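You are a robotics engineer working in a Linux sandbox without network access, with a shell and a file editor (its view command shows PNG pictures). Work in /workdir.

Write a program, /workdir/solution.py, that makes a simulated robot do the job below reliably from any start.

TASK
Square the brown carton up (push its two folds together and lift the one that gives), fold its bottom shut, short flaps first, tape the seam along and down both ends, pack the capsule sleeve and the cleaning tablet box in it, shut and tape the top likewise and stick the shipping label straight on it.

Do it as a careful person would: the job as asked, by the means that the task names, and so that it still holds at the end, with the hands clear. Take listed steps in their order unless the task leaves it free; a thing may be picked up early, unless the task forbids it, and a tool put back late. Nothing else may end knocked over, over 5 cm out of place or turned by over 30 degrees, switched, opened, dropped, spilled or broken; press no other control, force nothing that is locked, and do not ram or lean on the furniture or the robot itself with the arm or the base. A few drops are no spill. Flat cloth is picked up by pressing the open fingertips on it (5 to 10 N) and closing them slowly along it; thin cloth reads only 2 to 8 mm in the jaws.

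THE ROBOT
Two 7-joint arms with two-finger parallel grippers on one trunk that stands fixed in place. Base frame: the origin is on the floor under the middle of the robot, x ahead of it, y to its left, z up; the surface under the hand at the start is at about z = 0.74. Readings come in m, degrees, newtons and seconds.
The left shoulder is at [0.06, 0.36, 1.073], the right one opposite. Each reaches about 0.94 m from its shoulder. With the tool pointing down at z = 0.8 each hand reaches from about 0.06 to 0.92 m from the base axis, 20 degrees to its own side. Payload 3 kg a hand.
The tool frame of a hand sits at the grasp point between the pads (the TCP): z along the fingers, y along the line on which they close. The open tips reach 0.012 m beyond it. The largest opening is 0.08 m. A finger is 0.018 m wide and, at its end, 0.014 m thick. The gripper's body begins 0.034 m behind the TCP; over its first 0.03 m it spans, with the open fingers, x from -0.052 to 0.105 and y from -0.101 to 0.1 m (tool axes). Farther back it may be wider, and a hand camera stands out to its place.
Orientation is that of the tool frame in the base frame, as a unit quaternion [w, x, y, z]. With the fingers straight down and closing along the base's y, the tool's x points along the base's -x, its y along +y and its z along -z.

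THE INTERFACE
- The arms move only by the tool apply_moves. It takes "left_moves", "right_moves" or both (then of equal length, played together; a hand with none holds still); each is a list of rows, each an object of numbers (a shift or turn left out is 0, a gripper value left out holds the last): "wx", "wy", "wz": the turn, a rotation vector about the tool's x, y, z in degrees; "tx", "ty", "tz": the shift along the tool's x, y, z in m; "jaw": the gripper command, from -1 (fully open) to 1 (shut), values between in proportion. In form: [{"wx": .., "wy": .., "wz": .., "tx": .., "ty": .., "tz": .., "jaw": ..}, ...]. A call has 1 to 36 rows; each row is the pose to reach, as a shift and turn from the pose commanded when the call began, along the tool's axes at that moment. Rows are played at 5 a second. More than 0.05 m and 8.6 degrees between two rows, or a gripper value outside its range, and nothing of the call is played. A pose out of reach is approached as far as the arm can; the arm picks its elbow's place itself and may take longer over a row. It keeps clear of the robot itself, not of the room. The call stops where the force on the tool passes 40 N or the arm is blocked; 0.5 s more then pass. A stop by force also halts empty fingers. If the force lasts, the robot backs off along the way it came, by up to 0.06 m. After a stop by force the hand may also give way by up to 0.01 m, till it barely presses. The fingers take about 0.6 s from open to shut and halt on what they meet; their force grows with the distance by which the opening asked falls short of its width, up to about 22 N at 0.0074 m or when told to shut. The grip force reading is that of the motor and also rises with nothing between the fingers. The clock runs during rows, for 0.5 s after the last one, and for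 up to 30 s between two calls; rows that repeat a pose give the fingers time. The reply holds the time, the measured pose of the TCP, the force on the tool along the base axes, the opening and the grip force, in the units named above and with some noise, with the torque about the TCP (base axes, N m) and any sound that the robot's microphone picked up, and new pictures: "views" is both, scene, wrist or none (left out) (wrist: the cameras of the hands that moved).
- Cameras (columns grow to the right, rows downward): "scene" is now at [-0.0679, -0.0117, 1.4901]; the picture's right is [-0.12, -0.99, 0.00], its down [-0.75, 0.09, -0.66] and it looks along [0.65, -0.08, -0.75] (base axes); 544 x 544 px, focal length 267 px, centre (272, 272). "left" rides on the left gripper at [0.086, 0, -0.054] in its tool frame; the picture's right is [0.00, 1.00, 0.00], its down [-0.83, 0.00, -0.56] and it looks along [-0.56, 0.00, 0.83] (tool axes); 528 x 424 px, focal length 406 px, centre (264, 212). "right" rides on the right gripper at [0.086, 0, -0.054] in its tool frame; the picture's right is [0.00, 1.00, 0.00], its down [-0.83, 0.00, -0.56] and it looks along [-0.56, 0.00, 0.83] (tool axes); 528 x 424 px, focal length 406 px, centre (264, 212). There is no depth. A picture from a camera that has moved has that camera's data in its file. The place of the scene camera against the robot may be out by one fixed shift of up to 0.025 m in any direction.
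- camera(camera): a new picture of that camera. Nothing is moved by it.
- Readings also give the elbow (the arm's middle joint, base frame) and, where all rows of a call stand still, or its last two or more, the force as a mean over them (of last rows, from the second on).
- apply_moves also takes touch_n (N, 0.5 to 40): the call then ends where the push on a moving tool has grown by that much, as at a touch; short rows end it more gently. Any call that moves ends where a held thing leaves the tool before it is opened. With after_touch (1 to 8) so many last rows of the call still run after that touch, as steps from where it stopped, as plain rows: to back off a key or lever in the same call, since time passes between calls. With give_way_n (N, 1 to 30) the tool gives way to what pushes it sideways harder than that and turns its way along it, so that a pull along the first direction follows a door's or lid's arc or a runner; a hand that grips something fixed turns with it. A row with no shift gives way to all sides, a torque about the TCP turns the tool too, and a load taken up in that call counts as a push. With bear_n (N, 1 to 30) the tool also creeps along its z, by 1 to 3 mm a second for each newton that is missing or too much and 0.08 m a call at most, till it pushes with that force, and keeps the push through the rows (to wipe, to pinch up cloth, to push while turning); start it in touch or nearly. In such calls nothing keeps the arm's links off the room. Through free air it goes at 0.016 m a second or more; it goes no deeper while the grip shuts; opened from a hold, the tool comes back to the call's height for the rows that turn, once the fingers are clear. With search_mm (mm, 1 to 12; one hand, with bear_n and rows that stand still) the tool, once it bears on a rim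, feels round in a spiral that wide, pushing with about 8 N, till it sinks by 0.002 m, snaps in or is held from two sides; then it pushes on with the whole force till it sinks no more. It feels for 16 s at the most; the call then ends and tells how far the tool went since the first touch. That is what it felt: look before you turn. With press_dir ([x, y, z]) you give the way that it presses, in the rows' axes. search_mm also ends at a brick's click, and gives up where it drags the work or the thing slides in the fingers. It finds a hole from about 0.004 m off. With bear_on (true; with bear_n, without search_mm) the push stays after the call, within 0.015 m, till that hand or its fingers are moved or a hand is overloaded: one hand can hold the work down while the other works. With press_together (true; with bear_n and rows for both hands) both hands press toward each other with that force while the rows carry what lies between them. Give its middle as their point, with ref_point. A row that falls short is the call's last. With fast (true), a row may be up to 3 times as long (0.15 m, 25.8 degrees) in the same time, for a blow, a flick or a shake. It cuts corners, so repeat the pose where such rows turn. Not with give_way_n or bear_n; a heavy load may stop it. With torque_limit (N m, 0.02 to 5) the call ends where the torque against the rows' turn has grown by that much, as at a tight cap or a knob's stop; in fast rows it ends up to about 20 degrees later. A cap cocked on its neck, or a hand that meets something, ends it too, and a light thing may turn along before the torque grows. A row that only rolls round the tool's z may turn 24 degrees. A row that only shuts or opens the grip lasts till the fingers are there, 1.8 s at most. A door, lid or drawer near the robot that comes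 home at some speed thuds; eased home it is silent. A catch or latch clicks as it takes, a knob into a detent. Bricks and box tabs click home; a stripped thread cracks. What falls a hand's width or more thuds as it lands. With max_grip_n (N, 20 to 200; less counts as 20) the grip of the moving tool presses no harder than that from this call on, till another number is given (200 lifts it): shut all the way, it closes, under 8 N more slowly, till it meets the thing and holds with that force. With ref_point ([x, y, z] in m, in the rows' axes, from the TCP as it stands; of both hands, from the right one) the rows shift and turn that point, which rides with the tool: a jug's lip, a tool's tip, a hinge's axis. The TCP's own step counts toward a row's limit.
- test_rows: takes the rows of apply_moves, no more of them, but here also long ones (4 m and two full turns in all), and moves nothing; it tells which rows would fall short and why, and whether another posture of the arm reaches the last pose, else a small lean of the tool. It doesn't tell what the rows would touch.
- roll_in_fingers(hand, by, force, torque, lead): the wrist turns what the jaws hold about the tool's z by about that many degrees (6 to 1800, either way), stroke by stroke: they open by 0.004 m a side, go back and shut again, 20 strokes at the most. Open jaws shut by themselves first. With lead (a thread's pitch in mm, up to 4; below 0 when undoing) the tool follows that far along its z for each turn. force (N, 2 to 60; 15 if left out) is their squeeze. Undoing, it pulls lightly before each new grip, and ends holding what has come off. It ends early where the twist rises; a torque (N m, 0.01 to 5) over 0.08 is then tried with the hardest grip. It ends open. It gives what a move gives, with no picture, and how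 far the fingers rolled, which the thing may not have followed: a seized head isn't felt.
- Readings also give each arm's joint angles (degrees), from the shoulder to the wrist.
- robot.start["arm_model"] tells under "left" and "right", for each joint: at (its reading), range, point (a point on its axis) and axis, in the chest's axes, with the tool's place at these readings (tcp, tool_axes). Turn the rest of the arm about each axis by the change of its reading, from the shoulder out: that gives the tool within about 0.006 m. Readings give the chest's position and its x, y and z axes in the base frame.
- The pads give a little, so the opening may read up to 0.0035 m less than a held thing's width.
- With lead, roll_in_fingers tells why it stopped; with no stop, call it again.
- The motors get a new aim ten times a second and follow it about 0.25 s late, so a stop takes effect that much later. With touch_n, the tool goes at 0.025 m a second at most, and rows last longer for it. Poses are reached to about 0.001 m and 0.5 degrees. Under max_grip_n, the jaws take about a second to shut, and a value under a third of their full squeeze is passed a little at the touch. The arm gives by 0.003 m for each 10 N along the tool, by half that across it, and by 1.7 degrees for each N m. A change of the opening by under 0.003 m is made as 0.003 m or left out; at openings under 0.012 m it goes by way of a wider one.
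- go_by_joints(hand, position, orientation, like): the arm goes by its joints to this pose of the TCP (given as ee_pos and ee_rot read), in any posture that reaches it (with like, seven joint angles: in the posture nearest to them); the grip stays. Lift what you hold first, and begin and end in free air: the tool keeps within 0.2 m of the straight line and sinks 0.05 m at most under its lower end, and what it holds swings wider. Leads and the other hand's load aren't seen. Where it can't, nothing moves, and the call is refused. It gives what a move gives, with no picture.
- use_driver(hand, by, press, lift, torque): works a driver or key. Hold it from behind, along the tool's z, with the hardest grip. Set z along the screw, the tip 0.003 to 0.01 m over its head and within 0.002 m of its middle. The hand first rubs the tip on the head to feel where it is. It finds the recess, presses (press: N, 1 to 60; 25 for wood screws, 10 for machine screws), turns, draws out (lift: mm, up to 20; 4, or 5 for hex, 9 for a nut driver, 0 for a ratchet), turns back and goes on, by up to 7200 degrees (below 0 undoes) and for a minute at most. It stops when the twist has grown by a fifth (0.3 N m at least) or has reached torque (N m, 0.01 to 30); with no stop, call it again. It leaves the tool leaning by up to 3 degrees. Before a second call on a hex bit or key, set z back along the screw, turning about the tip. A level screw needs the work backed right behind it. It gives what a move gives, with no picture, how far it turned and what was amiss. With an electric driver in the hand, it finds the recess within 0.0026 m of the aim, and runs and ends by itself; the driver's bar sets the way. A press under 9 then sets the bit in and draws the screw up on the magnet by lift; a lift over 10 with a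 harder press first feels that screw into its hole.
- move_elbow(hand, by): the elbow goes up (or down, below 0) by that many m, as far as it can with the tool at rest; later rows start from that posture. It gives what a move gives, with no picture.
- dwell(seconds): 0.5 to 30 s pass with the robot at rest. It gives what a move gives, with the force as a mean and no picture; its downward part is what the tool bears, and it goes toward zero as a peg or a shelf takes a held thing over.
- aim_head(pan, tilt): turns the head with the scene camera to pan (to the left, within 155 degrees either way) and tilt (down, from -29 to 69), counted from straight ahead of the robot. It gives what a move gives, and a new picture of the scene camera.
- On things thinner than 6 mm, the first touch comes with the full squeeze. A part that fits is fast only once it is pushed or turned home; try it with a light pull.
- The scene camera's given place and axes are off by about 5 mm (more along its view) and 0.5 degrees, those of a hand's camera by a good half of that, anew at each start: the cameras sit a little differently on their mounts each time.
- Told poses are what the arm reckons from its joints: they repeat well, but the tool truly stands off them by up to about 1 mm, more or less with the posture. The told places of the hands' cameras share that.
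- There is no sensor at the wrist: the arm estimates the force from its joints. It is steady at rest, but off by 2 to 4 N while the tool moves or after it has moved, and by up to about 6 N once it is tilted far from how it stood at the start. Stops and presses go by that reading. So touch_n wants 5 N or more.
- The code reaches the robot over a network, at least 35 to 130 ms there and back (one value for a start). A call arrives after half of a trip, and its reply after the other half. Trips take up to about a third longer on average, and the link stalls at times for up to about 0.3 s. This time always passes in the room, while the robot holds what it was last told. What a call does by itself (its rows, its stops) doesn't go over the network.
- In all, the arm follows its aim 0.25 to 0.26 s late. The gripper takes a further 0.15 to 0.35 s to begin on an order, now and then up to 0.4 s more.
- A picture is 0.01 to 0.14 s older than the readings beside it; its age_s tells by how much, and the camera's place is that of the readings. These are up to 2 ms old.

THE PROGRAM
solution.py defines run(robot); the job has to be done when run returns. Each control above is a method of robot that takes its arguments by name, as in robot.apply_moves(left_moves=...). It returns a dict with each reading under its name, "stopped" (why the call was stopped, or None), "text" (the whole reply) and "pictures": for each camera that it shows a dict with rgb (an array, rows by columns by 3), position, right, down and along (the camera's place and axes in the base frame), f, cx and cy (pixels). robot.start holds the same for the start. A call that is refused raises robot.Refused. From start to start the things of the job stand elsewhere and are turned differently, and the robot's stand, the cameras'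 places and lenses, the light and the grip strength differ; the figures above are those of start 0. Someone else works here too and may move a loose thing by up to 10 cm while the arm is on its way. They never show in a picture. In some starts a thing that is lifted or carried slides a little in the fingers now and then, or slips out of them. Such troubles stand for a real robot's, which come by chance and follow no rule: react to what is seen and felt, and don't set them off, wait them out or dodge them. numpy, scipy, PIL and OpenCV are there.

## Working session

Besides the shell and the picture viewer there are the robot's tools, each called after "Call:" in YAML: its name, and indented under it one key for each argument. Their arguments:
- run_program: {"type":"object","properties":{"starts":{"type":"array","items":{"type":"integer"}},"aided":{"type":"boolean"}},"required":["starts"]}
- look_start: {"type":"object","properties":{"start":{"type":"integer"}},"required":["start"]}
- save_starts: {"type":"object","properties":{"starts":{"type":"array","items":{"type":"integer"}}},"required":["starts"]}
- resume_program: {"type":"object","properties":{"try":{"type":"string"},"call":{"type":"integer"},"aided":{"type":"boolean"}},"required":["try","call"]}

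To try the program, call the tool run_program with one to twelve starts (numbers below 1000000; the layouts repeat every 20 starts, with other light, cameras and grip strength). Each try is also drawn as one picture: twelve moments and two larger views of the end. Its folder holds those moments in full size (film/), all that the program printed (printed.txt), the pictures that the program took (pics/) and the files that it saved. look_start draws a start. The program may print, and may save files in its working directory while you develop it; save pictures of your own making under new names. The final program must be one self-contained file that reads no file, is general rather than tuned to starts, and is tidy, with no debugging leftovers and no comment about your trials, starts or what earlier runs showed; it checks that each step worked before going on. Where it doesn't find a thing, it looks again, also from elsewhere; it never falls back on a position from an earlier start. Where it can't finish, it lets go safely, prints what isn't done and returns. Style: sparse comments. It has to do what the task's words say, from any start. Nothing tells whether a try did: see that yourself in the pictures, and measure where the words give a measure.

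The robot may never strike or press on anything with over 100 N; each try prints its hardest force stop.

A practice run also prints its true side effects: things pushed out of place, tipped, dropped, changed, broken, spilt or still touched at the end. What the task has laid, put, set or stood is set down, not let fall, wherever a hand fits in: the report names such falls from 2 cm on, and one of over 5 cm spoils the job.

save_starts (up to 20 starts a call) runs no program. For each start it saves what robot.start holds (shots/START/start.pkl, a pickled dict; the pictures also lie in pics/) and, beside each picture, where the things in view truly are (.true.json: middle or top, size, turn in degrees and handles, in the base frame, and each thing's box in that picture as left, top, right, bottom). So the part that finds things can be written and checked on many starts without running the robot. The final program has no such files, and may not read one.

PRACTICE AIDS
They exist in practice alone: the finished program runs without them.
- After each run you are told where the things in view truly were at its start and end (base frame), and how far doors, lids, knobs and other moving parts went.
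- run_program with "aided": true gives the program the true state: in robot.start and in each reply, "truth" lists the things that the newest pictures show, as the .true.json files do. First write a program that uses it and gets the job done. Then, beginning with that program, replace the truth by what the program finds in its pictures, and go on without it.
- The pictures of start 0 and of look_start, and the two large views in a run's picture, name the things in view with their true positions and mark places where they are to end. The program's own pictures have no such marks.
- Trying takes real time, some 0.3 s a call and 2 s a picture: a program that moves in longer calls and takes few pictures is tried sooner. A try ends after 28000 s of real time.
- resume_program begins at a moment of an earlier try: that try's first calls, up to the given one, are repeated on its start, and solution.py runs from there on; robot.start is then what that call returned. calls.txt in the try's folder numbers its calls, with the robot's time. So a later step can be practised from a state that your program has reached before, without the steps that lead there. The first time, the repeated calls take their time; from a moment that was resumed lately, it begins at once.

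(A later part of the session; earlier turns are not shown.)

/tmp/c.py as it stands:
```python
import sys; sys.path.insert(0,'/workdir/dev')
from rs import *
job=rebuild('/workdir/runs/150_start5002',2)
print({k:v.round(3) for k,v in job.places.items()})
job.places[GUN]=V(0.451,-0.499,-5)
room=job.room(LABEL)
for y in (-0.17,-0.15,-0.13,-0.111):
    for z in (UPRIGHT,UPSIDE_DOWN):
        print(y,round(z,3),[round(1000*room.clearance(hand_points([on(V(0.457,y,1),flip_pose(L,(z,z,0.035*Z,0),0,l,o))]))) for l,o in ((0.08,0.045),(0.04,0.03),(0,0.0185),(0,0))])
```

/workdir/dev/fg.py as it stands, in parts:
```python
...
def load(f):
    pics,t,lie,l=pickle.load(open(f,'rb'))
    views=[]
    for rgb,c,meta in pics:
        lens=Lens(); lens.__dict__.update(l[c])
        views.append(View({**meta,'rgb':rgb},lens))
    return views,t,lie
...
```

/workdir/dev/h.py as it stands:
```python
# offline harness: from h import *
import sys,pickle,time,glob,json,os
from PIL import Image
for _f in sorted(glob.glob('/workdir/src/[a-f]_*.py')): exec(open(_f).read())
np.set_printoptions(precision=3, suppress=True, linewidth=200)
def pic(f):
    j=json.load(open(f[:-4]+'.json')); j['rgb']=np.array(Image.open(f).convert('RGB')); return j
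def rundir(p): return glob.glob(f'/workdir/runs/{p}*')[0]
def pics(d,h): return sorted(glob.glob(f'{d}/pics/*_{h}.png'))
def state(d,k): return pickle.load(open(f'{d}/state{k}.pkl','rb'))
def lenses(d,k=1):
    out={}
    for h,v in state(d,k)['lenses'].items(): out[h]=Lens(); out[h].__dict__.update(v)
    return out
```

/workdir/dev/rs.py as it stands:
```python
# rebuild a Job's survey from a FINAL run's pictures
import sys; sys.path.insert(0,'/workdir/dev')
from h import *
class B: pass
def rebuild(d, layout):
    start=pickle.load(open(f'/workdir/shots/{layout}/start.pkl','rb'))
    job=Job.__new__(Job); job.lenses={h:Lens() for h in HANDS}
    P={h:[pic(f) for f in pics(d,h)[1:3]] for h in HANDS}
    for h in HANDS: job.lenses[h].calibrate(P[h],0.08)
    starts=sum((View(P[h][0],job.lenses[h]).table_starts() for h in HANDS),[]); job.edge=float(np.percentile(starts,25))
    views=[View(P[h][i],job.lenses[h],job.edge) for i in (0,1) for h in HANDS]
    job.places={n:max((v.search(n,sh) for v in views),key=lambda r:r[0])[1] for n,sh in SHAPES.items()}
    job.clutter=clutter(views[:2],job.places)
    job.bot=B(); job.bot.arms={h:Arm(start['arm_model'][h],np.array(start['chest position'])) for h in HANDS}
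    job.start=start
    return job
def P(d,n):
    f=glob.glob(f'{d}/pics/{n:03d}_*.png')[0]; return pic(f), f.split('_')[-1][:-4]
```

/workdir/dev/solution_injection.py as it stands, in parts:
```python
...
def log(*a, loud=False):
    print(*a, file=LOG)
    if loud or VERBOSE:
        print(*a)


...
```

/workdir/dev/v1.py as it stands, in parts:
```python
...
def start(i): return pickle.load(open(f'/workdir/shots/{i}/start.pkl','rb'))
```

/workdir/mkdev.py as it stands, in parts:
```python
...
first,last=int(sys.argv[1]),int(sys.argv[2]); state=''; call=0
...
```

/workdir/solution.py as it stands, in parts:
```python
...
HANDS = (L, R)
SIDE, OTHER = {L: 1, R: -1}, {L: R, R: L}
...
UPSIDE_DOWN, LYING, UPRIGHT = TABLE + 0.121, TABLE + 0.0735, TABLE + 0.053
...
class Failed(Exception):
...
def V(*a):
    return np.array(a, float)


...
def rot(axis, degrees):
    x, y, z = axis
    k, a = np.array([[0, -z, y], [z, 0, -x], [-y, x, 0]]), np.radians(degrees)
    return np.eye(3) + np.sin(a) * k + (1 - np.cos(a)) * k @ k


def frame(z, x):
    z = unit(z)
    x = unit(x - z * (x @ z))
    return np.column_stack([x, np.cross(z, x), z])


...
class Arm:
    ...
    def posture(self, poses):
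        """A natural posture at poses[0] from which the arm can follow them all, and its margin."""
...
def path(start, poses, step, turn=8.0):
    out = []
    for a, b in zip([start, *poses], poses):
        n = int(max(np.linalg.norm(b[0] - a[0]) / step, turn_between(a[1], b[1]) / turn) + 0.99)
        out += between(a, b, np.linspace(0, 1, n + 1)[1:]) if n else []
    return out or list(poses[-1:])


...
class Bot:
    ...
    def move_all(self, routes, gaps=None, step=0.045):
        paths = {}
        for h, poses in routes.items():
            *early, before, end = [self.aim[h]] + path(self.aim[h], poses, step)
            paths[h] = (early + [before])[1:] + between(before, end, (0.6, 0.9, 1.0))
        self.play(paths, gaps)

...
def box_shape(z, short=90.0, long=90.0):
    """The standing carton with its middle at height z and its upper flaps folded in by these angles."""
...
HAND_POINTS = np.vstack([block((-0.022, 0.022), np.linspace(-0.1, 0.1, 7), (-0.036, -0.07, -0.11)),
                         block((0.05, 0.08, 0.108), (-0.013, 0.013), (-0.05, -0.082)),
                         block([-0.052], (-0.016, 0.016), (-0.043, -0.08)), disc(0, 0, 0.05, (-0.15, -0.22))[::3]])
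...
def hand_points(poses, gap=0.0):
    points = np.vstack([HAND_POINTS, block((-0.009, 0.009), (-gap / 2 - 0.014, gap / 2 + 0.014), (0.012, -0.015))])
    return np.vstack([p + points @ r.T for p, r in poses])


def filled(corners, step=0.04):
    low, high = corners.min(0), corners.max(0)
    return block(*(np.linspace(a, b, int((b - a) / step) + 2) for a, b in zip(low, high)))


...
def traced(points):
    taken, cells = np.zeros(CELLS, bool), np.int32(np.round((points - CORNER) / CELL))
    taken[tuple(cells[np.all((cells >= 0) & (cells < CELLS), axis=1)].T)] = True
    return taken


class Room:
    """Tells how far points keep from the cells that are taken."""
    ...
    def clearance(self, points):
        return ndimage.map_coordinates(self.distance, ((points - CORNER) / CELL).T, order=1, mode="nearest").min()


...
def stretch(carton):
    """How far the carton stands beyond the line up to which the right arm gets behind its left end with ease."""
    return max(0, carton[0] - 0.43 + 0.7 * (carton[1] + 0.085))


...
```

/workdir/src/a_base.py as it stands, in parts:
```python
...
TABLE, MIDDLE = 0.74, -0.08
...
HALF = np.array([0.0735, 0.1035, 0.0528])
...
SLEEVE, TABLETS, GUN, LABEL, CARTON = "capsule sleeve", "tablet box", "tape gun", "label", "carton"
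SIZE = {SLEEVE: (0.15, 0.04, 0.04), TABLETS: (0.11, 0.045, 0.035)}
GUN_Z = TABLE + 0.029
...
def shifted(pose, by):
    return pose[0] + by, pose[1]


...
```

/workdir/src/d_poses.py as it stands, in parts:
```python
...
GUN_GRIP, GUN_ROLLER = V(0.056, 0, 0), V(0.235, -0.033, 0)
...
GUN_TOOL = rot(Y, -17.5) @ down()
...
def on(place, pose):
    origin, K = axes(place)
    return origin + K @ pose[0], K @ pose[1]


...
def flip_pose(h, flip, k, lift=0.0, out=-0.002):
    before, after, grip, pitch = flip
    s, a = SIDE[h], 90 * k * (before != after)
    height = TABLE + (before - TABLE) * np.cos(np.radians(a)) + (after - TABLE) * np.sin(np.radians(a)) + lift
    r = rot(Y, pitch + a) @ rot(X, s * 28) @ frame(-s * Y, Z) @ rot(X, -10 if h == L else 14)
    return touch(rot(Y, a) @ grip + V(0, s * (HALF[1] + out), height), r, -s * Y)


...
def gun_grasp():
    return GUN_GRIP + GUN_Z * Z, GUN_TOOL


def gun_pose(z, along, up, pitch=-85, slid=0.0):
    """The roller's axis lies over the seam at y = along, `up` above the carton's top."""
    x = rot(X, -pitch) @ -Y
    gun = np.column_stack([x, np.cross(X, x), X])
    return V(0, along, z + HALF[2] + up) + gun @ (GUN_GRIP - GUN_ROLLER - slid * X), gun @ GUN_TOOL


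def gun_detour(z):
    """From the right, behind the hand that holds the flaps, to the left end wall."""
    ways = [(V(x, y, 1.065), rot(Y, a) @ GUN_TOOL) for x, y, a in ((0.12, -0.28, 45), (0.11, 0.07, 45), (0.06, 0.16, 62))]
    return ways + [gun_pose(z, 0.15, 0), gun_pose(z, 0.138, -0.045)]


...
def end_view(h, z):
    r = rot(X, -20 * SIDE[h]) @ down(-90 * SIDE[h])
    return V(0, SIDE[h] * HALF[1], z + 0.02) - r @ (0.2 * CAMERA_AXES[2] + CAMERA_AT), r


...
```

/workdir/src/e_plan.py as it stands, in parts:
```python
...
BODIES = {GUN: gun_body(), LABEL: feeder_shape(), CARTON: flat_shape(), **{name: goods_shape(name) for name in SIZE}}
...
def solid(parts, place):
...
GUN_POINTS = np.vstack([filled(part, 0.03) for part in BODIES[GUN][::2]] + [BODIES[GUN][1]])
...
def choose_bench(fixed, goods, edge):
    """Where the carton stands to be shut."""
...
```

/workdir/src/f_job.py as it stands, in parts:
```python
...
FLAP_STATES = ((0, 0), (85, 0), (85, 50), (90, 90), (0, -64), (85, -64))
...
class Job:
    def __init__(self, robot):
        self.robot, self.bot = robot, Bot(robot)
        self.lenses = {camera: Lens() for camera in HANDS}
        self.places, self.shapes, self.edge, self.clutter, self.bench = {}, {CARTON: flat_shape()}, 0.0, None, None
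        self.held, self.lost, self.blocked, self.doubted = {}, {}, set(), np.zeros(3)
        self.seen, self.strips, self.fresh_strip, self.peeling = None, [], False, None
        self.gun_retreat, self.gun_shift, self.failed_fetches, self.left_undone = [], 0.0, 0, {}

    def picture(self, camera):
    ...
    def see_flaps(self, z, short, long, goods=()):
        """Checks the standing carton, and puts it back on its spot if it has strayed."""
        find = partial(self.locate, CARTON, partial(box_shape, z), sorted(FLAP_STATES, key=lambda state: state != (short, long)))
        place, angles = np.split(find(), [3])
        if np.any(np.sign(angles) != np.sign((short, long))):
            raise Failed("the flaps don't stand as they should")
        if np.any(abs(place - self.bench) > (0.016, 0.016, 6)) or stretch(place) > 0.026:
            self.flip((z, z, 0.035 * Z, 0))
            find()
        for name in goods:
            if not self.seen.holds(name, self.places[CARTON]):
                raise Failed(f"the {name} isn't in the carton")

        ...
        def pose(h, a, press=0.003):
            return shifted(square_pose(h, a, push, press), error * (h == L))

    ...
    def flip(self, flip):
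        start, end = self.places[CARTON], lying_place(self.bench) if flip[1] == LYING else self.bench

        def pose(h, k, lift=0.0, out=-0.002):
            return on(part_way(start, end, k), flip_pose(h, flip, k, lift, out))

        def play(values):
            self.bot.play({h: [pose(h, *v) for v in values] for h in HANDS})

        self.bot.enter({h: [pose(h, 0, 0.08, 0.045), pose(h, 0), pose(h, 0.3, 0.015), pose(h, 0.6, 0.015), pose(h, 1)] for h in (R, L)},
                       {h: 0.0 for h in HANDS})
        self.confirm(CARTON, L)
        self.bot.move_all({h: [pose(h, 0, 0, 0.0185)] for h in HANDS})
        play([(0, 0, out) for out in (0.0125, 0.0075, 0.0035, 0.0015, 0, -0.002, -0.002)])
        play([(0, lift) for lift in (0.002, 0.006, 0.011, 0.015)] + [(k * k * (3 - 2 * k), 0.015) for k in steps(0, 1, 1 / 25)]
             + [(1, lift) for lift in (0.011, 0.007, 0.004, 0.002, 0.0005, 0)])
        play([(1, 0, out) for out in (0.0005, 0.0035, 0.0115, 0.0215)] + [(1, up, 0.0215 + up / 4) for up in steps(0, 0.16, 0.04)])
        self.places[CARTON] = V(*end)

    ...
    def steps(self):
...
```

```bash
cd /workdir; cp -r src src_ctx18a; python - <<'E'
p='src/d_poses.py'; s=open(p).read()
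old='''    before, after, grip, pitch = flip
    s, a = SIDE[h], 90 * k * (before != after)
'''
new='''    """Without a turn the carton is only shifted, and the hands stand steeper, to pass over what lies beside it."""
    before, after, grip, pitch = flip
    s, (a, tilt) = SIDE[h], (0, 45) if before == after else (90 * k, 28)
'''
assert old in s; s=s.replace(old,new)
old='rot(X, s * 28) @ frame(-s * Y, Z)'; assert old in s; s=s.replace(old,'rot(X, s * tilt) @ frame(-s * Y, Z)')
open(p,'w').write(s)
p='src/f_job.py'; s=open(p).read()
old='''        self.bot.move_all({h: [pose(h, 0, 0, 0.0185)] for h in HANDS})
'''
new='''        self.bot.play({h: path(self.bot.aim[h], [pose(h, 0, 0, 0.0185)], 0.005) for h in HANDS}, touch_n=20)
        if self.bot.last["stopped"]:
            raise Failed("a hand met something beside the carton")
'''
assert old in s; s=s.replace(old,new)
old='''        if np.any(abs(place - self.bench) > (0.016, 0.016, 6)) or stretch(place) > 0.026:
            self.flip((z, z, 0.035 * Z, 0))
            find()
'''
new='''        strayed = np.any(abs(place - self.bench) > (0.016, 0.016, 6)) or stretch(place) > 0.026
        if strayed and self.failed_shifts < 2:
            self.failed_shifts += 1
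            self.flip((z, z, 0.038 * Z, 0))
            self.failed_shifts = 0
            find()
'''
assert old in s; s=s.replace(old,new)
old='''        self.gun_retreat, self.gun_shift, self.failed_fetches, self.left_undone = [], 0.0, 0, {}
'''
new='''        self.gun_retreat, self.gun_shift, self.failed_fetches, self.failed_shifts, self.left_undone = [], 0.0, 0, 0, {}
'''
assert old in s; s=s.replace(old,new)
open(p,'w').write(s)
E
cat >> /tmp/c.py <<'E'
print('lowest', hand_points([flip_pose(L,(UPRIGHT,UPRIGHT,0.038*Z,0),0,0,0.0185)])[:,2].min(), hand_points([end_view(L,UPRIGHT)],0.08)[:,2].min())
for st in FLAP_STATES:
    r=Room(traced(np.vstack([filled(p,0.005) if len(p)==8 else p for p in box_shape(UPRIGHT,*st)])+V(0.45,0,0)))
    print(st,[round(1000*r.clearance(flip_pose(h,(UPRIGHT,UPRIGHT,0.038*Z,0),0)[0]+HAND_POINTS@flip_pose(h,(UPRIGHT,UPRIGHT,0.038*Z,0),0)[1].T+V(0.45,0,0))) for h in HANDS])
for h in HANDS:
    print(h,[round(job.bot.arms[h].posture([on(V(x,y,0),flip_pose(h,(z,z,0.038*Z,0),0,l,o)) for l,o in ((0.08,0.045),(0,0))])[1]) for x in (0.38,0.43,0.48,0.52) for y in (-0.2,-0.1,0) for z in (UPRIGHT,UPSIDE_DOWN)])
E
python /tmp/c.py; cat mkdev.py x.sh; sed -n 100,173p src/z_dev.py; tail -25 runs/146_start4002/solution.py | cut -c1-200
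```

```text
{'carton': array([ 0.408, -0.269,  7.   ]), 'tape gun': array([ 0.362, -0.517, -0.25 ]), 'label': array([  0.425,   0.175, -30.   ]), 'capsule sleeve': array([  0.588,  -0.046, -64.25 ]), 'tablet box': array([ 0.608, -0.3  , 62.   ])}
-0.17 0.793 [95, 64, 44, 55]
-0.17 0.861 [162, 126, 93, 104]
-0.15 0.793 [93, 55, 30, 43]
-0.15 0.861 [161, 122, 85, 93]
-0.13 0.793 [93, 53, 16, 29]
-0.13 0.861 [161, 121, 81, 85]
-0.111 0.793 [91, 53, 13, 16]
-0.111 0.861 [157, 121, 81, 81]
lowest 0.8180004074063839 0.8941099258863647
(0, 0) [33, 29]
(85, 0) [33, 29]
(85, 50) [23, 21]
(90, 90) [33, 29]
(0, -64) [33, 29]
(85, -64) [33, 29]
left [32, 30, 21, 20, 14, 14, 38, 37, 29, 28, 23, 23, 45, 45, 37, 36, 32, 32, 52, 46, 44, 44, 39, 39]
right [19, 18, 16, 15, 17, 17, 28, 26, 25, 24, 25, 26, 37, 35, 34, 33, 34, 35, 44, 43, 41, 41, 42, 42]
#!/usr/bin/env python
# mkdev.py FIRST LAST [run folder prefix]
import os,sys,glob,pickle,zlib,base64
first,last=int(sys.argv[1]),int(sys.argv[2]); state=''; call=0
if len(sys.argv)>3:
    d=glob.glob(f'/workdir/runs/{sys.argv[3]}*')[0]; raw=open(glob.glob(f'{d}/**/state{first}.pkl',recursive=True)[0],'rb').read()
    state=base64.b64encode(zlib.compress(raw)).decode(); call=pickle.loads(raw)['call']; print(d.split('/')[-1],'call',call)
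s=''.join(open(f).read() for f in sorted(glob.glob('/workdir/src/[a-f]_*.py')))+open('/workdir/src/z_dev.py').read().replace('#STATE',f'FIRST, LAST, CALL0, TRIES, STATE = {first}, {last}, {call}, {os.environ.get("TRIES", 2)}, "{state}"')
open('/workdir/solution.py','w').write(s); compile(s,'s','exec')
#!/bin/bash
# x.sh file [FIRST prefix]: dev build + experiment file (redefines run or Job methods)
/workdir/mkdev.py ${2:-0} ${3:-17} $4 && cat $1 >> /workdir/solution.py && python -m py_compile /workdir/solution.py
def short(v):
    if isinstance(v, (np.ndarray, tuple, list)):
        v = np.asarray(v, float)
        return str(v.round().astype(int) if abs(v).max() > 1.2 and not isinstance(v, tuple) else v.round(3)).replace("  ", " ")
    return "%.4f" % v if isinstance(v, (float, np.floating)) else str(v)[:40]


def note(self, tag, *a):
    T = self.robot.T
    if tag in SHAPES:
        p = true_place(T, tag)
        err = "?" if p is None else "%.0f %.0f %.1f" % (*(a[0] - [*p, *a[0][3:]])[:2] * 1000, wrap(a[0][2] - p[2], 180))
        fl = " ".join(f"{n[0]}{n.split()[1][0]}{t['now']:.0f}" for n, t in sorted(T.items()) if "now" in t and n[0] in "bl") if tag == CARTON else ""
        log(" ", tag[:3], "%.3f %.3f" % tuple(a[0][:2]), a[0][2:].round(1), "m%.2f" % a[1], "err", err, fl, loud=a[1] < 0.65)
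    elif tag == "fallen":
        t = T.get("red tape gun")
        log("  fallen", self.robot.n, "-" if a[0] is None else "%.3f %.3f %.0f z%.3f p%.0f r%.0f" % (*a[0][:2], wrap(a[0][2]), a[0][3], *wrap(a[0][4:])), "m%.2f" % a[1], len(a[2]),
            "| true", t and "%.3f %.3f %.0f z%.3f tilt %s" % (*t["handles"][0][:2], t["yaw"], t["handles"][0][2], t.get("tilt")))
        pickle.dump(([(np.uint8(np.clip(self.robot.shots[-len(a[2]) + i][1]["rgb"], 0, 255)), self.robot.shots[-len(a[2]) + i][0], {k: v for k, v in self.robot.shots[-len(a[2]) + i][1].items() if k != "rgb"}) for i in range(len(a[2]))],
                     t, a[0], {c: l.__dict__ for c, l in self.lenses.items()}), open(f"fallen{self.robot.n}.pkl", "wb"))
    elif tag == "peek":
        out = []
        for h in HANDS:
            v = View(self.picture(h), self.lenses[h], self.edge, self.bot.gap(h))
            if a[0]:
                f, m = v.fit(CARTON, lambda: a[0], [self.places[CARTON]], (0.006, 0.006, 3), 4, whole=False)
                out += [short((f - self.places[CARTON]) * (1000, 1000, 1)), "%.2f" % m]
        log("  peek", self.robot.n, *out)
    elif tag == "trouble":
        log("  TROUBLE c%d" % self.robot.n, [f.name for f in traceback.extract_tb(sys.exc_info()[2])][1:], loud=True)
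        log([(self.bot.pose(h)[0], self.bot.last[h + "_joint angles"]) for h in HANDS])
        self.picture("scene")
    else:
        log(" ", tag, *map(short, a))


Job.note = note


def run(robot):
    spy = Spy(robot)
    state = pickle.loads(zlib.decompress(base64.b64decode(STATE))) if STATE else None
    if state:
        spy.start = {**robot.start, **state["start"]}
    job = spy.job = Job(spy)
    if state:
        job.__dict__.update(state["job"])
        job.bot.aim = state["aim"] or job.bot.aim
        job.__dict__.pop("gun_load", None)
        job.shapes = job.shapes or {CARTON: box_shape(UPRIGHT if FIRST > 8 else UPSIDE_DOWN, 85, 48)}
        job.seen = type("Blind", (), {"holds": lambda *a: False})()
        for c in HANDS:
            d = state["lenses"][c]
            job.lenses[c].__dict__.update(d if isinstance(d, dict) else {"tint": d[0], "shift": d[1]})

    def save(k):
        pickle.dump({"call": spy.n, "start": {n: spy.start[n] for n in ("arm_model", "chest position")}, "aim": job.bot.aim,
                     "lenses": {c: l.__dict__ for c, l in job.lenses.items()},
                     "job": {n: v for n, v in job.__dict__.items() if n not in ("robot", "bot", "lenses", "seen")}}, open(f"state{k}.pkl", "wb"))

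    plan = job.steps()
    for k in range(FIRST, min(LAST, len(plan))):
        save(k)
        log(k, plan[k].what[:24], "t%.0f c%d" % (spy.t, spy.n))
        if not job.carry_out(plan[max(0, k - 1)], plan[k]):
            log("GAVE UP", k, loud=True)
            break
        if k == 1:
            log("  edge %.3f" % job.edge, "bench", job.bench, "flat", job.choose_flat(*SIZE))
    else:
        save(k + 1)
        log("END", k + 1, loud=True)
    if LAST >= len(plan):
        job.withdraw()
        job.shapes = job.shapes or {CARTON: box_shape(UPRIGHT if FIRST > 8 else UPSIDE_DOWN, 85, 48)}
        job.seen = type("Blind", (), {"holds": lambda *a: False})()
        for c in HANDS:
            d = state["lenses"][c]
            job.lenses[c].__dict__.update(d if isinstance(d, dict) else {"tint": d[0], "shift": d[1]})

    def save(k):
        pickle.dump({"call": spy.n, "start": {n: spy.start[n] for n in ("arm_model", "chest position")}, "aim": job.bot.aim,
                     "lenses": {c: l.__dict__ for c, l in job.lenses.items()},
                     "job": {n: v for n, v in job.__dict__.items() if n not in ("robot", "bot", "lenses", "seen")}}, open(f"state{k}.pkl", "wb"))

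    plan = job.steps()
    for k in range(FIRST, min(LAST, len(plan))):
        save(k)
        log(k, plan[k].what[:24], "t%.0f c%d" % (spy.t, spy.n))
        if not job.carry_out(plan[max(0, k - 1)], plan[k]):
            log("GAVE UP", k, loud=True)
            break
        if k == 1:
            log("  edge %.3f" % job.edge, "bench", job.bench, "flat", job.choose_flat(*SIZE))
    else:
        save(k + 1)
        log("END", k + 1, loud=True)
    if LAST >= len(plan):
        job.withdraw()
```

```bash
cd /workdir; cat > dev/mkstate.py <<'E'
# state14.pkl for resuming a FINAL run after the top strip: mkstate.py DIR LAYOUT CALL carton(x y yaw) gun(x y yaw)
import sys; sys.path.insert(0,'/workdir/dev')
from rs import *
d,layout,call=sys.argv[1],int(sys.argv[2]),int(sys.argv[3]); v=list(map(float,sys.argv[4:]))
job=rebuild(d,layout); places=dict(job.places); places[GUN]=V(*v[3:6])
bench=choose_bench(Room(job.clutter,*(solid(BODIES[n],places[n]) for n in (GUN,LABEL))),Room(job.clutter,*(solid(BODIES[n],places[n]) for n in SIZE)),job.edge)
places[CARTON]=V(*v[:3]); places[SLEEVE]=places[TABLETS]=places[CARTON]; print('bench',bench)
pickle.dump({"call":call,"start":{n:job.start[n] for n in ("arm_model","chest position")},"aim":None,"lenses":{c:l.__dict__ for c,l in job.lenses.items()},
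  "job":dict(places=places,shapes={CARTON:box_shape(UPRIGHT,90,90)},edge=job.edge,clutter=job.clutter,bench=bench,strips=[UPSIDE_DOWN,UPRIGHT],fresh_strip=True)},open(d+'/state14.pkl','wb'))
E
python dev/mkstate.py runs/150_start5002 2 502 0.457 -0.111 1 0.362 -0.491 -5; ./mkdev.py 14 17 150_start5002
```

```text
bench [ 0.465 -0.17   1.   ]
150_start5002 call 502
```

Call:
resume_program:
  try: "150_start5002"
  call: 502
  aided: true

```text
start 5002: the program ran to its end; ended at 1377 s after 58 calls; force stops 0; side effects: none; picture: runs/151_start5002/film.png
truly, at the start (base frame, m): capsule sleeve middle [0.585, -0.047, 0.76], turned -64.0 degrees; brown carton inside top [0.355, -0.203, 0.813], turned -83.0 degrees; cleaning tablet box middle [0.607, -0.299, 0.757], turned 63.0 degrees; shipping label middle [0.427, 0.176, 0.815], turned -120.0 degrees; red tape gun middle [0.455, -0.5, 0.769], turned -1.0 degrees; brown carton back top flap middle [0.501, -0.326, 0.751], turned to 0.0 degrees (shut 90.0, open 0.0); label feeder middle [0.449, 0.163, 0.777], turned -120.0 degrees; brown carton back wall middle [0.416, -0.336, 0.751], turned to 178.0 degrees (shut 90.0, open 0.0); brown carton back bottom flap middle [0.33, -0.347, 0.751], turned to 0.0 degrees (shut 90.0, open 0.0); long dark post middle [0.565, 0.305, 0.832], turned -90.0 degrees; brown carton left top flap middle [0.477, -0.158, 0.748], turned to 0.0 degrees (shut 90.0, open 0.0); brown carton left wall middle [0.395, -0.168, 0.748], turned to 2.0 degrees (shut 90.0, open 0.0); brown carton front top flap middle [0.485, -0.187, 0.742], turned to 0.0 degrees (shut 90.0, open 0.0); folded orange t-shirt middle [0.472, -0.735, 0.791], turned -90.0 degrees; long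 dark post middle [0.565, 0.355, 0.832], turned -90.0 degrees; folded orange t-shirt middle [0.472, -0.74, 0.771], turned -89.0 degrees
truly, at the end (base frame, m): brown carton middle [0.538, -0.17, 0.792], turned -89.0 degrees; shipping label middle [0.491, -0.166, 0.845], turned 1.0 degrees; long dark post middle [0.565, 0.355, 0.832], turned -90.0 degrees; long dark post middle [0.565, 0.305, 0.832], turned -90.0 degrees; red tape gun middle [0.451, -0.499, 0.769], turned -5.0 degrees; short pale post middle [0.565, 0.405, 0.818], turned -90.0 degrees; pale shelf middle [0.37, 0.42, 0.745], turned -90.0 degrees; brown carton right top flap middle [0.467, -0.237, 0.839], turned to 90.0 degrees (shut 90.0, open 0.0); short pale post middle [0.565, 0.455, 0.818], turned -90.0 degrees; brass thumb nut middle [0.485, 0.365, 0.75], turned -90.0 degrees; brass thumb nut middle [0.485, 0.31, 0.75], turned -90.0 degrees; brown carton right wall middle [0.467, -0.272, 0.792], turned to 89.8 degrees (shut 90.0, open 0.0); steel collar middle [0.485, 0.425, 0.744], turned -90.0 degrees; steel collar middle [0.485, 0.475, 0.744], turned -90.0 degrees; label feeder middle [0.449, 0.163, 0.777], turned -120.0 degrees; post rack middle [0.565, 0.38, 0.758], turned -90.0 degrees
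truly, parts that move: brown carton back top flap turns from 90 (shut) to 0 (open) degrees: 0 at the start, -111.6 to 90.3 on the way, 90.3 at the end; brown carton back wall turns from 90 (shut) to 0 (open) degrees: 178 at the start, 47.5 to 178 on the way, 90.2 at the end; brown carton back bottom flap turns from 90 (shut) to 0 (open) degrees: 0 at the start, 0 to 90.4 on the way, 90 at the end; brown carton left top flap turns from 90 (shut) to 0 (open) degrees: 0 at the start, 0 to 135.9 on the way, 90 at the end; brown carton left wall turns from 90 (shut) to 0 (open) degrees: 2 at the start, 2 to 132.5 on the way, 89.8 at the end; brown carton front top flap turns from 90 (shut) to 0 (open) degrees: 0 at the start, -111.4 to 90.3 on the way, 90.3 at the end; brown carton front bottom flap turns from 90 (shut) to 0 (open) degrees: 0 at the start, 0 to 90.4 on the way, 90 at the end; brown carton left bottom flap turns from 90 (shut) to 0 (open) degrees: 0 at the start, 0 to 150.4 on the way, 89.7 at the end
14 tape the top t0 c502
  car 0.458 -0.114 [ 1.4 90.  90. ] m0.96 err -1 -2 0.2 bb90 bt90 bw90 lb90 lt90 lw90
  confirm car [ 0 -3 0] 0.8958
  MOVED cap calls 511 512 t1264 [ 0.485 -0.121  0.767] [ 0.492 -0.178  0.767] tcp 0.14>0.14
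  MOVED tab calls 511 512 t1264 [ 0.432 -0.113  0.765] [ 0.439 -0.169  0.765] tcp 0.14>0.14
  car 0.465 -0.172 [ 1.3 90.  90. ] m0.97 err -1 -2 0.4 bb90 bt90 bw90 lb90 lt90 lw90
  tails [0.494 0.39 ]
15 stick the label on t1283 c522
  lab 0.426 0.176 [-29.8] m0.94 err -1 -0 0.2 
  peel right 25 58
  confirm lab [ 2 -2 0] 0.9306
  lab 0.490 -0.167 [91.3] m0.99 err -1 -1 0.3 
END 16
```

```bash
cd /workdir
cat > /tmp/c2.py <<'E'
import sys; sys.path.insert(0,'/workdir/dev')
from rs import *
LAY=pickle.load(open('/workdir/dev/layouts.pkl','rb'))
G=GUN_POINTS-GUN_Z*Z-GUN_GRIP
def gun_at(poses): return np.vstack([p+G@(r@GUN_TOOL.T).T for p,r in poses])
for k,o in enumerate(LAY):
    out=[]
    for z in (UPSIDE_DOWN,UPRIGHT):
        b=o['bench']; end=HALF[1]
        room=Room(o['clutter'],solid(BODIES[LABEL],o['places'][LABEL]))
        g=on(o['places'][GUN],gun_grasp()); high=shifted(g,V(max(0.04,0.49-g[0][0]),0,0.24))
        go=path(high,[on(b,p) for p in gun_detour(z)],0.02)
        cut=[on(b,gun_pose(z,-end-o_,-0.042,np.interp(o_,(0.02,0.06),(-160,-141)))) for o_ in steps(0.004,0.13,0.008)]
        back=path(cut[-1],[on(b,gun_pose(z,-end-0.13,0.05,-110)),high],0.02)
        out.append([round(1000*room.clearance(np.vstack([gun_at(p),hand_points(p)]))) for p in (go,cut,back)]+[round(1000*(gun_at(cut)[:,2].min()-TABLE))])
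    print(k,out)
E
python /tmp/c2.py
cat > dev/e1.py <<'E'


_see_flaps, _count = Job.see_flaps, [0]


def see_flaps(self, z, short, long, goods=()):
    """practice only: shift the carton away and back in every flap state"""
    _see_flaps(self, z, short, long, goods)
    bench, s = self.bench, (-1) ** _count[0]
    _count[0] += 1
    log("  SHIFT", round(z, 3), short, long)
    self.bench = bench + V(0.012, 0.025 * s, 9 * s)
    try:
        _see_flaps(self, z, short, long, goods)
    finally:
        self.bench = bench
    _see_flaps(self, z, short, long, goods)


Job.see_flaps = see_flaps
E
cp dev/e1.py dev/shift.py; ./x.sh dev/e1.py 0 17
```

```text
0 [[45, -6, 12, 115], [45, -27, -17, 47]]
1 [[63, -15, -3, 115], [63, -15, -3, 47]]
2 [[54, 35, 43, 115], [50, 32, 43, 47]]
3 [[48, 13, 27, 115], [48, -43, -30, 47]]
4 [[40, -16, -4, 115], [40, -51, -38, 47]]
5 [[61, 47, 59, 115], [61, 40, 49, 47]]
6 [[41, -44, -30, 115], [41, -50, -42, 47]]
7 [[44, -35, -27, 115], [44, -35, -27, 47]]
8 [[41, -15, 11, 115], [41, -52, -38, 47]]
9 [[42, -8, 8, 115], [42, -12, 1, 47]]
10 [[46, 24, 43, 115], [46, 13, 23, 47]]
11 [[46, 17, 41, 115], [46, -13, 10, 47]]
12 [[41, 17, 32, 115], [41, -13, 8, 47]]
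13 [[47, 10, 18, 115], [47, 10, 18, 47]]
14 [[45, 24, 43, 115], [45, 13, 23, 47]]
15 [[49, -41, -30, 115], [40, -50, -40, 47]]
16 [[76, 28, 41, 115], [76, 13, 22, 47]]
17 [[40, -26, -16, 115], [40, -48, -40, 47]]
18 [[45, 19, 41, 115], [45, 3, 19, 47]]
19 [[40, -17, 13, 115], [40, -61, -38, 47]]
```

Call:
run_program:
  starts: [704,713]
  aided: true

```text
start 704: the program ran to its end; ended at 657 s after 368 calls; force stops 0; side effects: none; picture: runs/152_start704/film.png
truly, at the start (base frame, m): capsule sleeve middle [0.433, 0.242, 0.76], turned 18.0 degrees; brown carton inside top [0.365, -0.022, 0.813], turned -75.0 degrees; cleaning tablet box middle [0.658, -0.224, 0.757], turned -37.0 degrees; shipping label middle [0.601, 0.171, 0.815], turned -115.0 degrees; long dark post middle [0.615, 0.455, 0.832], turned -90.0 degrees; label feeder middle [0.624, 0.16, 0.777], turned -115.0 degrees; long dark post middle [0.615, 0.505, 0.832], turned -90.0 degrees; brass thumb nut middle [0.535, 0.46, 0.75], turned -90.0 degrees; short pale post middle [0.615, 0.555, 0.818], turned -90.0 degrees; brass thumb nut middle [0.535, 0.515, 0.75], turned -90.0 degrees; post rack middle [0.615, 0.53, 0.758], turned -90.0 degrees; red tape gun middle [0.567, -0.374, 0.769], turned -3.0 degrees; brown carton left top flap middle [0.48, 0.041, 0.748], turned to 0.0 degrees (shut 90.0, open 0.0); brown carton back top flap middle [0.528, -0.122, 0.751], turned to 0.0 degrees (shut 90.0, open 0.0); short pale post middle [0.615, 0.605, 0.818], turned -90.0 degrees; brown carton back wall middle [0.445, -0.145, 0.751], turned to 178.0 degrees (shut 90.0, open 0.0)
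truly, at the end (base frame, m): brown carton middle [0.349, -0.086, 0.861], turned -77.0 degrees; capsule sleeve middle [0.48, 0.381, 0.76], turned 90.0 degrees; brown carton inside top [0.419, -0.069, 0.906], turned -77.0 degrees; cleaning tablet box middle [0.38, 0.342, 0.757], turned -90.0 degrees; shipping label middle [0.601, 0.171, 0.815], turned -115.0 degrees; brown carton right bottom flap middle [0.444, -0.184, 0.944], turned to 0.0 degrees (shut 90.0, open 0.0); folded orange t-shirt middle [0.522, -0.585, 0.791], turned -90.0 degrees; long dark post middle [0.615, 0.455, 0.832], turned -90.0 degrees; folded orange t-shirt middle [0.522, -0.59, 0.771], turned -89.0 degrees; brown carton right wall middle [0.444, -0.184, 0.861], turned to 76.9 degrees (shut 90.0, open 0.0); long dark post middle [0.615, 0.505, 0.832], turned -90.0 degrees; brass thumb nut middle [0.535, 0.46, 0.75], turned -90.0 degrees; folded orange t-shirt middle [0.521, -0.583, 0.75], turned -91.0 degrees; brown carton left bottom flap middle [0.398, 0.014, 0.944], turned to -0.0 degrees (shut 90.0, open 0.0); red tape gun middle [0.567, -0.374, 0.769], turned -3.0 degrees; brass thumb nut middle [0.535, 0.515, 0.75], turned -90.0 degrees
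truly, parts that move: brown carton left top flap turns from 90 (shut) to 0 (open) degrees: 0 at the start, 0 to 0 on the way, -0 at the end; brown carton back top flap turns from 90 (shut) to 0 (open) degrees: 0 at the start, 0 to 0.5 on the way, 0.5 at the end; brown carton back wall turns from 90 (shut) to 0 (open) degrees: 178 at the start, 47.8 to 178 on the way, 103.1 at the end; brown carton back bottom flap turns from 90 (shut) to 0 (open) degrees: 0 at the start, 0 to 0 on the way, 0 at the end; brown carton left wall turns from 90 (shut) to 0 (open) degrees: 2 at the start, 2 to 132.2 on the way, 76.9 at the end; brown carton left bottom flap turns from 90 (shut) to 0 (open) degrees: 0 at the start, 0 to 0 on the way, -0 at the end; brown carton right wall turns from 90 (shut) to 0 (open) degrees: 2 at the start, 2 to 88.3 on the way, 76.9 at the end; brown carton front top flap turns from 90 (shut) to 0 (open) degrees: 0 at the start, -0.3 to 0 on the way, -0.1 at the end
0 lt-0 lw77
  car 0.420 -0.083 [13.  0.  0.] m0.57 err -1 2 -0.1 bb0 bw103 lb-0 lw77
  car 0.420 -0.082 [12.1  0.   0. ] m0.59 err -1 3 -1.0 bb0 bw103 lb-0 lw77
  car 0.427 -0.090 [22.8  0.   0. ] m0.57 err 6 -5 9.7 bb0 bw103 lb-0 lw77
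  car 0.459 -0.117 [12.4 90.  90. ] m0.46 err 38 -32 -0.7 bb0 bw103 lb-0 lw77
Trouble in the step 'stand it bottom up': the carton doesn't look as it should
  TROUBLE c232 ['see_flaps', 'see_flaps', 'locate']
  car 0.474 -0.089 [ 12.9 -36. ] m0.58 err 53 -4 -0.2 bb0 bw103 lb-0 lt-0 lw77
  car 0.420 -0.083 [12.7  0.   0. ] m0.57 err -1 2 -0.4 bb0 bw103 lb-0 lw77
  car 0.419 -0.083 [13.  0.  0.] m0.59 err -2 2 -0.1 bb0 bw103 lb-0 lw77
  car 0.424 -0.085 [22.3  0.   0. ] m0.56 err 3 -0 9.2 bb0 bw103 lb-0 lw77
  car 0.457 -0.113 [12.9 90.  90. ] m0.45 err 36 -28 -0.2 bb0 bw103 lb-0 lw77
Trouble in the step 'stand it bottom up': the carton doesn't look as it should
  TROUBLE c266 ['see_flaps', 'see_flaps', 'locate']
  car 0.472 -0.088 [ 12.8 -36. ] m0.61 err 51 -3 -0.3 bb0 bw103 lb-0 lt-0 lw77
  car 0.419 -0.082 [12.6  0.   0. ] m0.58 err -2 3 -0.5 bb0 bw103 lb-0 lw77
  car 0.419 -0.082 [12.8  0.   0. ] m0.59 err -2 3 -0.3 bb0 bw103 lb-0 lw77
  car 0.425 -0.089 [25.2  0.   0. ] m0.55 err 4 -4 12.1 bb0 bw103 lb-0 lw77
  car 0.458 -0.114 [12.8 90.  90. ] m0.45 err 37 -29 -0.3 bb0 bw103 lb-0 lw77
Trouble in the step 'stand it bottom up': the carton doesn't look as it should
  TROUBLE c300 ['see_flaps', 'see_flaps', 'locate']
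  car 0.473 -0.087 [ 13.8 -36. ] m0.60 err 52 -2 0.7 bb0 bw103 lb-0 lt-0 lw77
  car 0.420 -0.083 [13.  0.  0.] m0.57 err -1 2 -0.1 bb0 bw103 lb-0 lw77
  car 0.419 -0.082 [12.5  0.   0. ] m0.59 err -2 3 -0.6 bb0 bw103 lb-0 lw77
  car 0.427 -0.088 [23.  0.  0.] m0.56 err 6 -3 9.9 bb0 bw103 lb-0 lw77
  car 0.457 -0.115 [13.2 90.  90. ] m0.46 err 36 -30 0.1 bb0 bw103 lb-0 lw77
Trouble in the step 'stand it bottom up': the carton doesn't look as it should
  TROUBLE c330 ['see_flaps', 'see_flaps', 'locate']
  car 0.472 -0.087 [ 13. -36.] m0.60 err 51 -2 -0.1 bb0 bw103 lb-0 lt-0 lw77
  car 0.419 -0.085 [12.6  0.   0. ] m0.56 err -2 0 -0.5 bb0 bw103 lb-0 lw77
  car 0.420 -0.082 [12.1  0.   0. ] m0.59 err -1 3 -1.0 bb0 bw103 lb-0 lw77
  car 0.425 -0.090 [24.  0.  0.] m0.56 err 4 -5 10.9 bb0 bw103 lb-0 lw77
  car 0.457 -0.114 [13.3 90.  90. ] m0.45 err 36 -29 0.2 bb0 bw103 lb-0 lw77
Trouble in the step 'stand it bottom up': the carton doesn't look as it should
  TROUBLE c366 ['see_flaps', 'see_flaps', 'locate']
GAVE UP 3

start 713: the program ran to its end; ended at 691 s after 374 calls; force stops 0; side effects: none; picture: runs/152_start713/film.png
truly, at the start (base frame, m): capsule sleeve middle [0.613, -0.055, 0.76], turned -119.0 degrees; brown carton inside top [0.347, -0.037, 0.813], turned -100.0 degrees; cleaning tablet box middle [0.622, -0.233, 0.757], turned -96.0 degrees; shipping label middle [0.516, 0.185, 0.815], turned -80.0 degrees; label feeder middle [0.542, 0.19, 0.777], turned -80.0 degrees; brown carton back top flap middle [0.451, -0.198, 0.751], turned to 0.0 degrees (shut 90.0, open 0.0); long dark post middle [0.565, 0.355, 0.832], turned -90.0 degrees; brown carton back wall middle [0.366, -0.182, 0.751], turned to 178.0 degrees (shut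 90.0, open 0.0); leaflet middle [0.802, -0.075, 0.873], turned -85.0 degrees; brown carton left top flap middle [0.478, -0.03, 0.748], turned to 0.0 degrees (shut 90.0, open 0.0); red tape gun middle [0.429, -0.45, 0.769], turned 16.0 degrees; long dark post middle [0.565, 0.405, 0.832], turned -90.0 degrees; brown carton left wall middle [0.397, -0.015, 0.748], turned to 2.0 degrees (shut 90.0, open 0.0); brown carton back bottom flap middle [0.281, -0.167, 0.751], turned to 0.0 degrees (shut 90.0, open 0.0); brass thumb nut middle [0.485, 0.36, 0.75], turned -90.0 degrees; short pale post middle [0.565, 0.455, 0.818], turned -90.0 degrees
truly, at the end (base frame, m): brown carton middle [0.372, -0.133, 0.861], turned -75.0 degrees; capsule sleeve middle [0.34, 0.22, 0.76], turned -120.0 degrees; brown carton inside top [0.442, -0.114, 0.906], turned -75.0 degrees; cleaning tablet box middle [0.622, -0.233, 0.757], turned -96.0 degrees; shipping label middle [0.516, 0.185, 0.815], turned -80.0 degrees; brown carton right bottom flap middle [0.47, -0.228, 0.944], turned to 0.0 degrees (shut 90.0, open 0.0); long dark post middle [0.565, 0.355, 0.832], turned -90.0 degrees; long dark post middle [0.565, 0.405, 0.832], turned -90.0 degrees; red tape gun middle [0.429, -0.45, 0.769], turned 16.0 degrees; brown carton right wall middle [0.47, -0.228, 0.861], turned to 77.1 degrees (shut 90.0, open 0.0); short pale post middle [0.565, 0.455, 0.818], turned -90.0 degrees; brass thumb nut middle [0.485, 0.36, 0.75], turned -90.0 degrees; brass thumb nut middle [0.485, 0.415, 0.75], turned -90.0 degrees; pale shelf middle [0.37, 0.47, 0.745], turned -90.0 degrees; short pale post middle [0.565, 0.505, 0.818], turned -90.0 degrees; brown carton front bottom flap middle [0.372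, -0.133, 0.948], turned to 0.0 degrees (shut 90.0, open 0.0)
truly, parts that move: brown carton back top flap turns from 90 (shut) to 0 (open) degrees: 0 at the start, 0 to 0.1 on the way, 0.1 at the end; brown carton back wall turns from 90 (shut) to 0 (open) degrees: 178 at the start, 47.6 to 178 on the way, 102.9 at the end; brown carton left top flap turns from 90 (shut) to 0 (open) degrees: 0 at the start, 0 to 0 on the way, -0 at the end; brown carton left wall turns from 90 (shut) to 0 (open) degrees: 2 at the start, 2 to 132.4 on the way, 77.1 at the end; brown carton back bottom flap turns from 90 (shut) to 0 (open) degrees: 0 at the start, 0 to 0 on the way, 0 at the end; brown carton front top flap turns from 90 (shut) to 0 (open) degrees: 0 at the start, 0 to 0.4 on the way, 0.4 at the end; brown carton right top flap turns from 90 (shut) to 0 (open) degrees: -0 at the start, -0 to -0 on the way, 0 at the end; brown carton left bottom flap turns from 90 (shut) to 0 (open) degrees: 0 at the start, 0 to 0 on the way, -0 at the end
0.449 -0.096 [9.8 0.  0. ] m0.61 err 6 9 -3.9 bb0 bw103 lb-0 lw77
  car 0.481 -0.136 [13.5 90.  90. ] m0.45 err 38 -31 -0.1 bb0 bw103 lb-0 lw77
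Trouble in the step 'stand it bottom up': the carton doesn't look as it should
  TROUBLE c205 ['see_flaps', 'see_flaps', 'locate']
  car 0.498 -0.115 [ 13.5 -36. ] m0.56 err 55 -10 -0.1 bb0 bt0 bw103 lb-0 lt-0 lw77
  car 0.443 -0.101 [12.4  0.   0. ] m0.58 err -0 4 -1.3 bb0 bw103 lb-0 lw77
  car 0.443 -0.099 [12.8  0.   0. ] m0.59 err 0 6 -0.9 bb0 bw103 lb-0 lw77
  car 0.444 -0.126 [13.5  0.   0. ] m0.58 err 0 4 -1.7 bb0 bw103 lb-0 lw77
  car 0.443 -0.126 [15.  0.  0.] m0.57 err -0 4 -0.2 bb0 bw103 lb-0 lw77
  car 0.450 -0.122 [10.2  0.   0. ] m0.62 err 7 8 -4.9 bb0 bw103 lb-0 lw77
  car 0.483 -0.165 [14.9 90.  90. ] m0.46 err 40 -35 -0.3 bb0 bw103 lb-0 lw77
Trouble in the step 'stand it bottom up': the carton doesn't look as it should
  TROUBLE c252 ['see_flaps', 'see_flaps', 'locate']
  car 0.499 -0.137 [ 14.5 -35.5] m0.51 err 55 -7 -0.6 bb0 bt0 bw103 lb-0 lt-0 lw77
  car 0.444 -0.126 [13.8  0.   0. ] m0.58 err 1 4 -1.4 bb0 bw103 lb-0 lw77
  car 0.444 -0.125 [13.  0.  0.] m0.58 err 0 5 -2.1 bb0 bw103 lb-0 lw77
Trouble in the step 'stand it bottom up': the carton seems to have been moved
  TROUBLE c290 ['see_flaps', 'see_flaps', 'flip', 'confirm']
  car 0.496 -0.147 [ 10.9 -34. ] m0.57 err 53 -17 -4.2 bb0 bw103 lb-0 lt-0 lw77
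  car 0.444 -0.130 [16.  0.  0.] m0.57 err 0 0 0.9 bb0 bw103 lb-0 lw77
  car 0.443 -0.125 [13.3  0.   0. ] m0.58 err -1 5 -1.8 bb0 bw103 lb-0 lw77
  car 0.444 -0.124 [13.4  0.   0. ] m0.59 err -1 6 -1.1 bb0 bw103 lb-0 lw77
  car 0.443 -0.127 [13.8  0.   0. ] m0.57 err -1 3 -0.8 bb0 bw103 lb-0 lw77
  car 0.449 -0.121 [11.4  0.   0. ] m0.62 err 5 9 -3.1 bb0 bw103 lb-0 lw77
  car 0.484 -0.165 [14.6 90.  90. ] m0.46 err 39 -35 0.1 bb0 bw103 lb-0 lw77
Trouble in the step 'stand it bottom up': the carton doesn't look as it should
  TROUBLE c344 ['see_flaps', 'see_flaps', 'locate']
  car 0.499 -0.137 [ 14.3 -36. ] m0.52 err 54 -7 -0.2 bb0 bt0 bw103 lb-0 lt-0 lw77
  car 0.444 -0.124 [13.8  0.   0. ] m0.59 err -1 6 -0.8 bb0 bw103 lb-0 lw77
  car 0.443 -0.126 [13.  0.  0.] m0.58 err -1 4 -1.5 bb0 bw103 lb-0 lw77
  car 0.449 -0.120 [11.9  0.   0. ] m0.63 err 4 10 -2.6 bb0 bw103 lb-0 lw77
  car 0.484 -0.164 [14.4 90.  90. ] m0.45 err 39 -34 -0.1 bb0 bw103 lb-0 lw77
Trouble in the step 'stand it bottom up': the carton doesn't look as it should
  TROUBLE c372 ['see_flaps', 'see_flaps', 'locate']
GAVE UP 3
```

```bash
cd /workdir; cp final_v5.py solution.py; for s in 704 713; do grep -n -A14 "^3 stand" runs/152_start$s/log.txt | grep -v " J " | cut -c1-170; done; grep -l "SHIFT" runs/*/log.txt | head; grep -n "def box_shape" -A16 src/c_vision.py; grep -n "def tube_shape" -A8 src/c_vision.py
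```

```text
33:3 stand it bottom up t225 c96
34-  confirm car [ 0.  0.  -0.75] 0.8759
36-  car 0.419 -0.108 [-3.  0.  0.] m0.74 err -1 1 -0.8 bb0 bw93 lb-0 lw87
37-  SHIFT 0.861 0 0
38-  car 0.420 -0.109 [-3.  0.  0.] m0.74 err 0 0 -0.8 bb0 bw93 lb-0 lw87
39-  confirm car [-7 -2 -2] 0.7465
40-  car 0.420 -0.083 [13.  0.  0.] m0.57 err -1 2 -0.1 bb0 bw103 lb-0 lw77
41-  car 0.419 -0.081 [13.1  0.   0. ] m0.59 err -2 4 0.0 bb0 bw103 lb-0 lw77
42-  car 0.425 -0.087 [23.6  0.   0. ] m0.55 err 4 -2 10.5 bb0 bw103 lb-0 lw77
43-  car 0.457 -0.112 [12.6 90.  90. ] m0.45 err 36 -27 -0.5 bb0 bw103 lb-0 lw77
44-  TROUBLE c128 ['see_flaps', 'see_flaps', 'locate']
45-[(array([ 0.392, -0.036,  1.211]), [41.3, -1.2, 0.6, 99.1, 20.2, 94.3, 37.8]), (array([ 0.38, -0.46,  1.06]), [-15.8, -38.1, -1.4, 155.7, -0.9, 62.7, -16.3])]
22:3 stand it bottom up t157 c66
23-  confirm car [-0.75  0.  -0.375] 0.9686
24-  car 0.441 -0.128 [-2.9  0.   0. ] m0.80 err 1 1 -0.7 bb0 bw93 lb-0 lw87
25-  SHIFT 0.861 0 0
26-  car 0.441 -0.128 [-3.4  0.   0. ] m0.81 err 1 1 -1.2 bb0 bw93 lb-0 lw87
27-  confirm car [-8 -2 -2] 0.7428
28-  car 0.443 -0.099 [12.6  0.   0. ] m0.58 err -1 6 -1.0 bb0 bw103 lb-0 lw77
29-  car 0.442 -0.099 [12.4  0.   0. ] m0.59 err -1 6 -1.2 bb0 bw103 lb-0 lw77
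30-  car 0.448 -0.096 [10.8  0.   0. ] m0.61 err 5 9 -2.9 bb0 bw103 lb-0 lw77
31-  car 0.481 -0.136 [13.1 90.  90. ] m0.45 err 38 -31 -0.5 bb0 bw103 lb-0 lw77
32-  TROUBLE c98 ['see_flaps', 'see_flaps', 'locate']
33-[(array([ 0.37 , -0.059,  1.058]), [45.5, -1.2, 3.3, 121.7, 16.9, 65.0, 37.1]), (array([ 0.38, -0.46,  1.06]), [-6.9, -38.8, -10.0, 155.8, -6.9, 62.8, -11.3])]
36-  car 0.496 -0.112 [ 12.2 -37. ] m0.55 err 53 -7 -1.4 bb0 bt0 bw103 lb-0 lt-0 lw77
runs/152_start704/log.txt
runs/152_start713/log.txt
20:def box_shape(z, short=90.0, long=90.0):
21-    """The standing carton with its middle at height z and its upper flaps folded in by these angles."""
22-    parts = [block((-HALF[0], HALF[0]), (-HALF[1], HALF[1]), (TABLE, z + 0.05))]
23-    for angle, out, reach, width, up in ((short, Y, 0.1025, 0.068, 0.0465), (long, X, 0.0725, 0.1, 0.051)):
24-        a = np.radians(min(angle, 90))
25-        for s in (-1, 1):
26-            parts.append(np.array([(z + up + d * np.cos(a)) * Z + s * (reach - d * np.sin(a)) * out + w * np.cross(Z, out)
27-                                   for d in (0, FLAP) for w in (-width, width)]))
28-    return parts
29-
30-
31-def gun_shape():
32-    return [block((-0.058, 0.069), (-0.01, 0.01), (TABLE + 0.016, TABLE + 0.042)), disc(0.13, 0.026, 0.037, [TABLE + 0.055])]
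33-
34-
35-def gun_body():
36-    return [block((-0.06, 0.09), (-0.012, 0.015), (TABLE, TABLE + 0.045)), disc(0.13, 0.026, 0.054, (TABLE, TABLE + 0.058)),
15:def tube_shape(lean=0.0, far=0.121):
16-    points = block((-0.121, far), (-HALF[1], HALF[1]), (TABLE, TABLE + 2 * HALF[0]))
17-    return [points + np.outer(points[:, 2] - LYING, np.tan(np.radians(lean)) * Y)]
18-
19-
20-def box_shape(z, short=90.0, long=90.0):
21-    """The standing carton with its middle at height z and its upper flaps folded in by these angles."""
22-    parts = [block((-HALF[0], HALF[0]), (-HALF[1], HALF[1]), (TABLE, z + 0.05))]
23-    for angle, out, reach, width, up in ((short, Y, 0.1025, 0.068, 0.0465), (long, X, 0.0725, 0.1, 0.051)):
```

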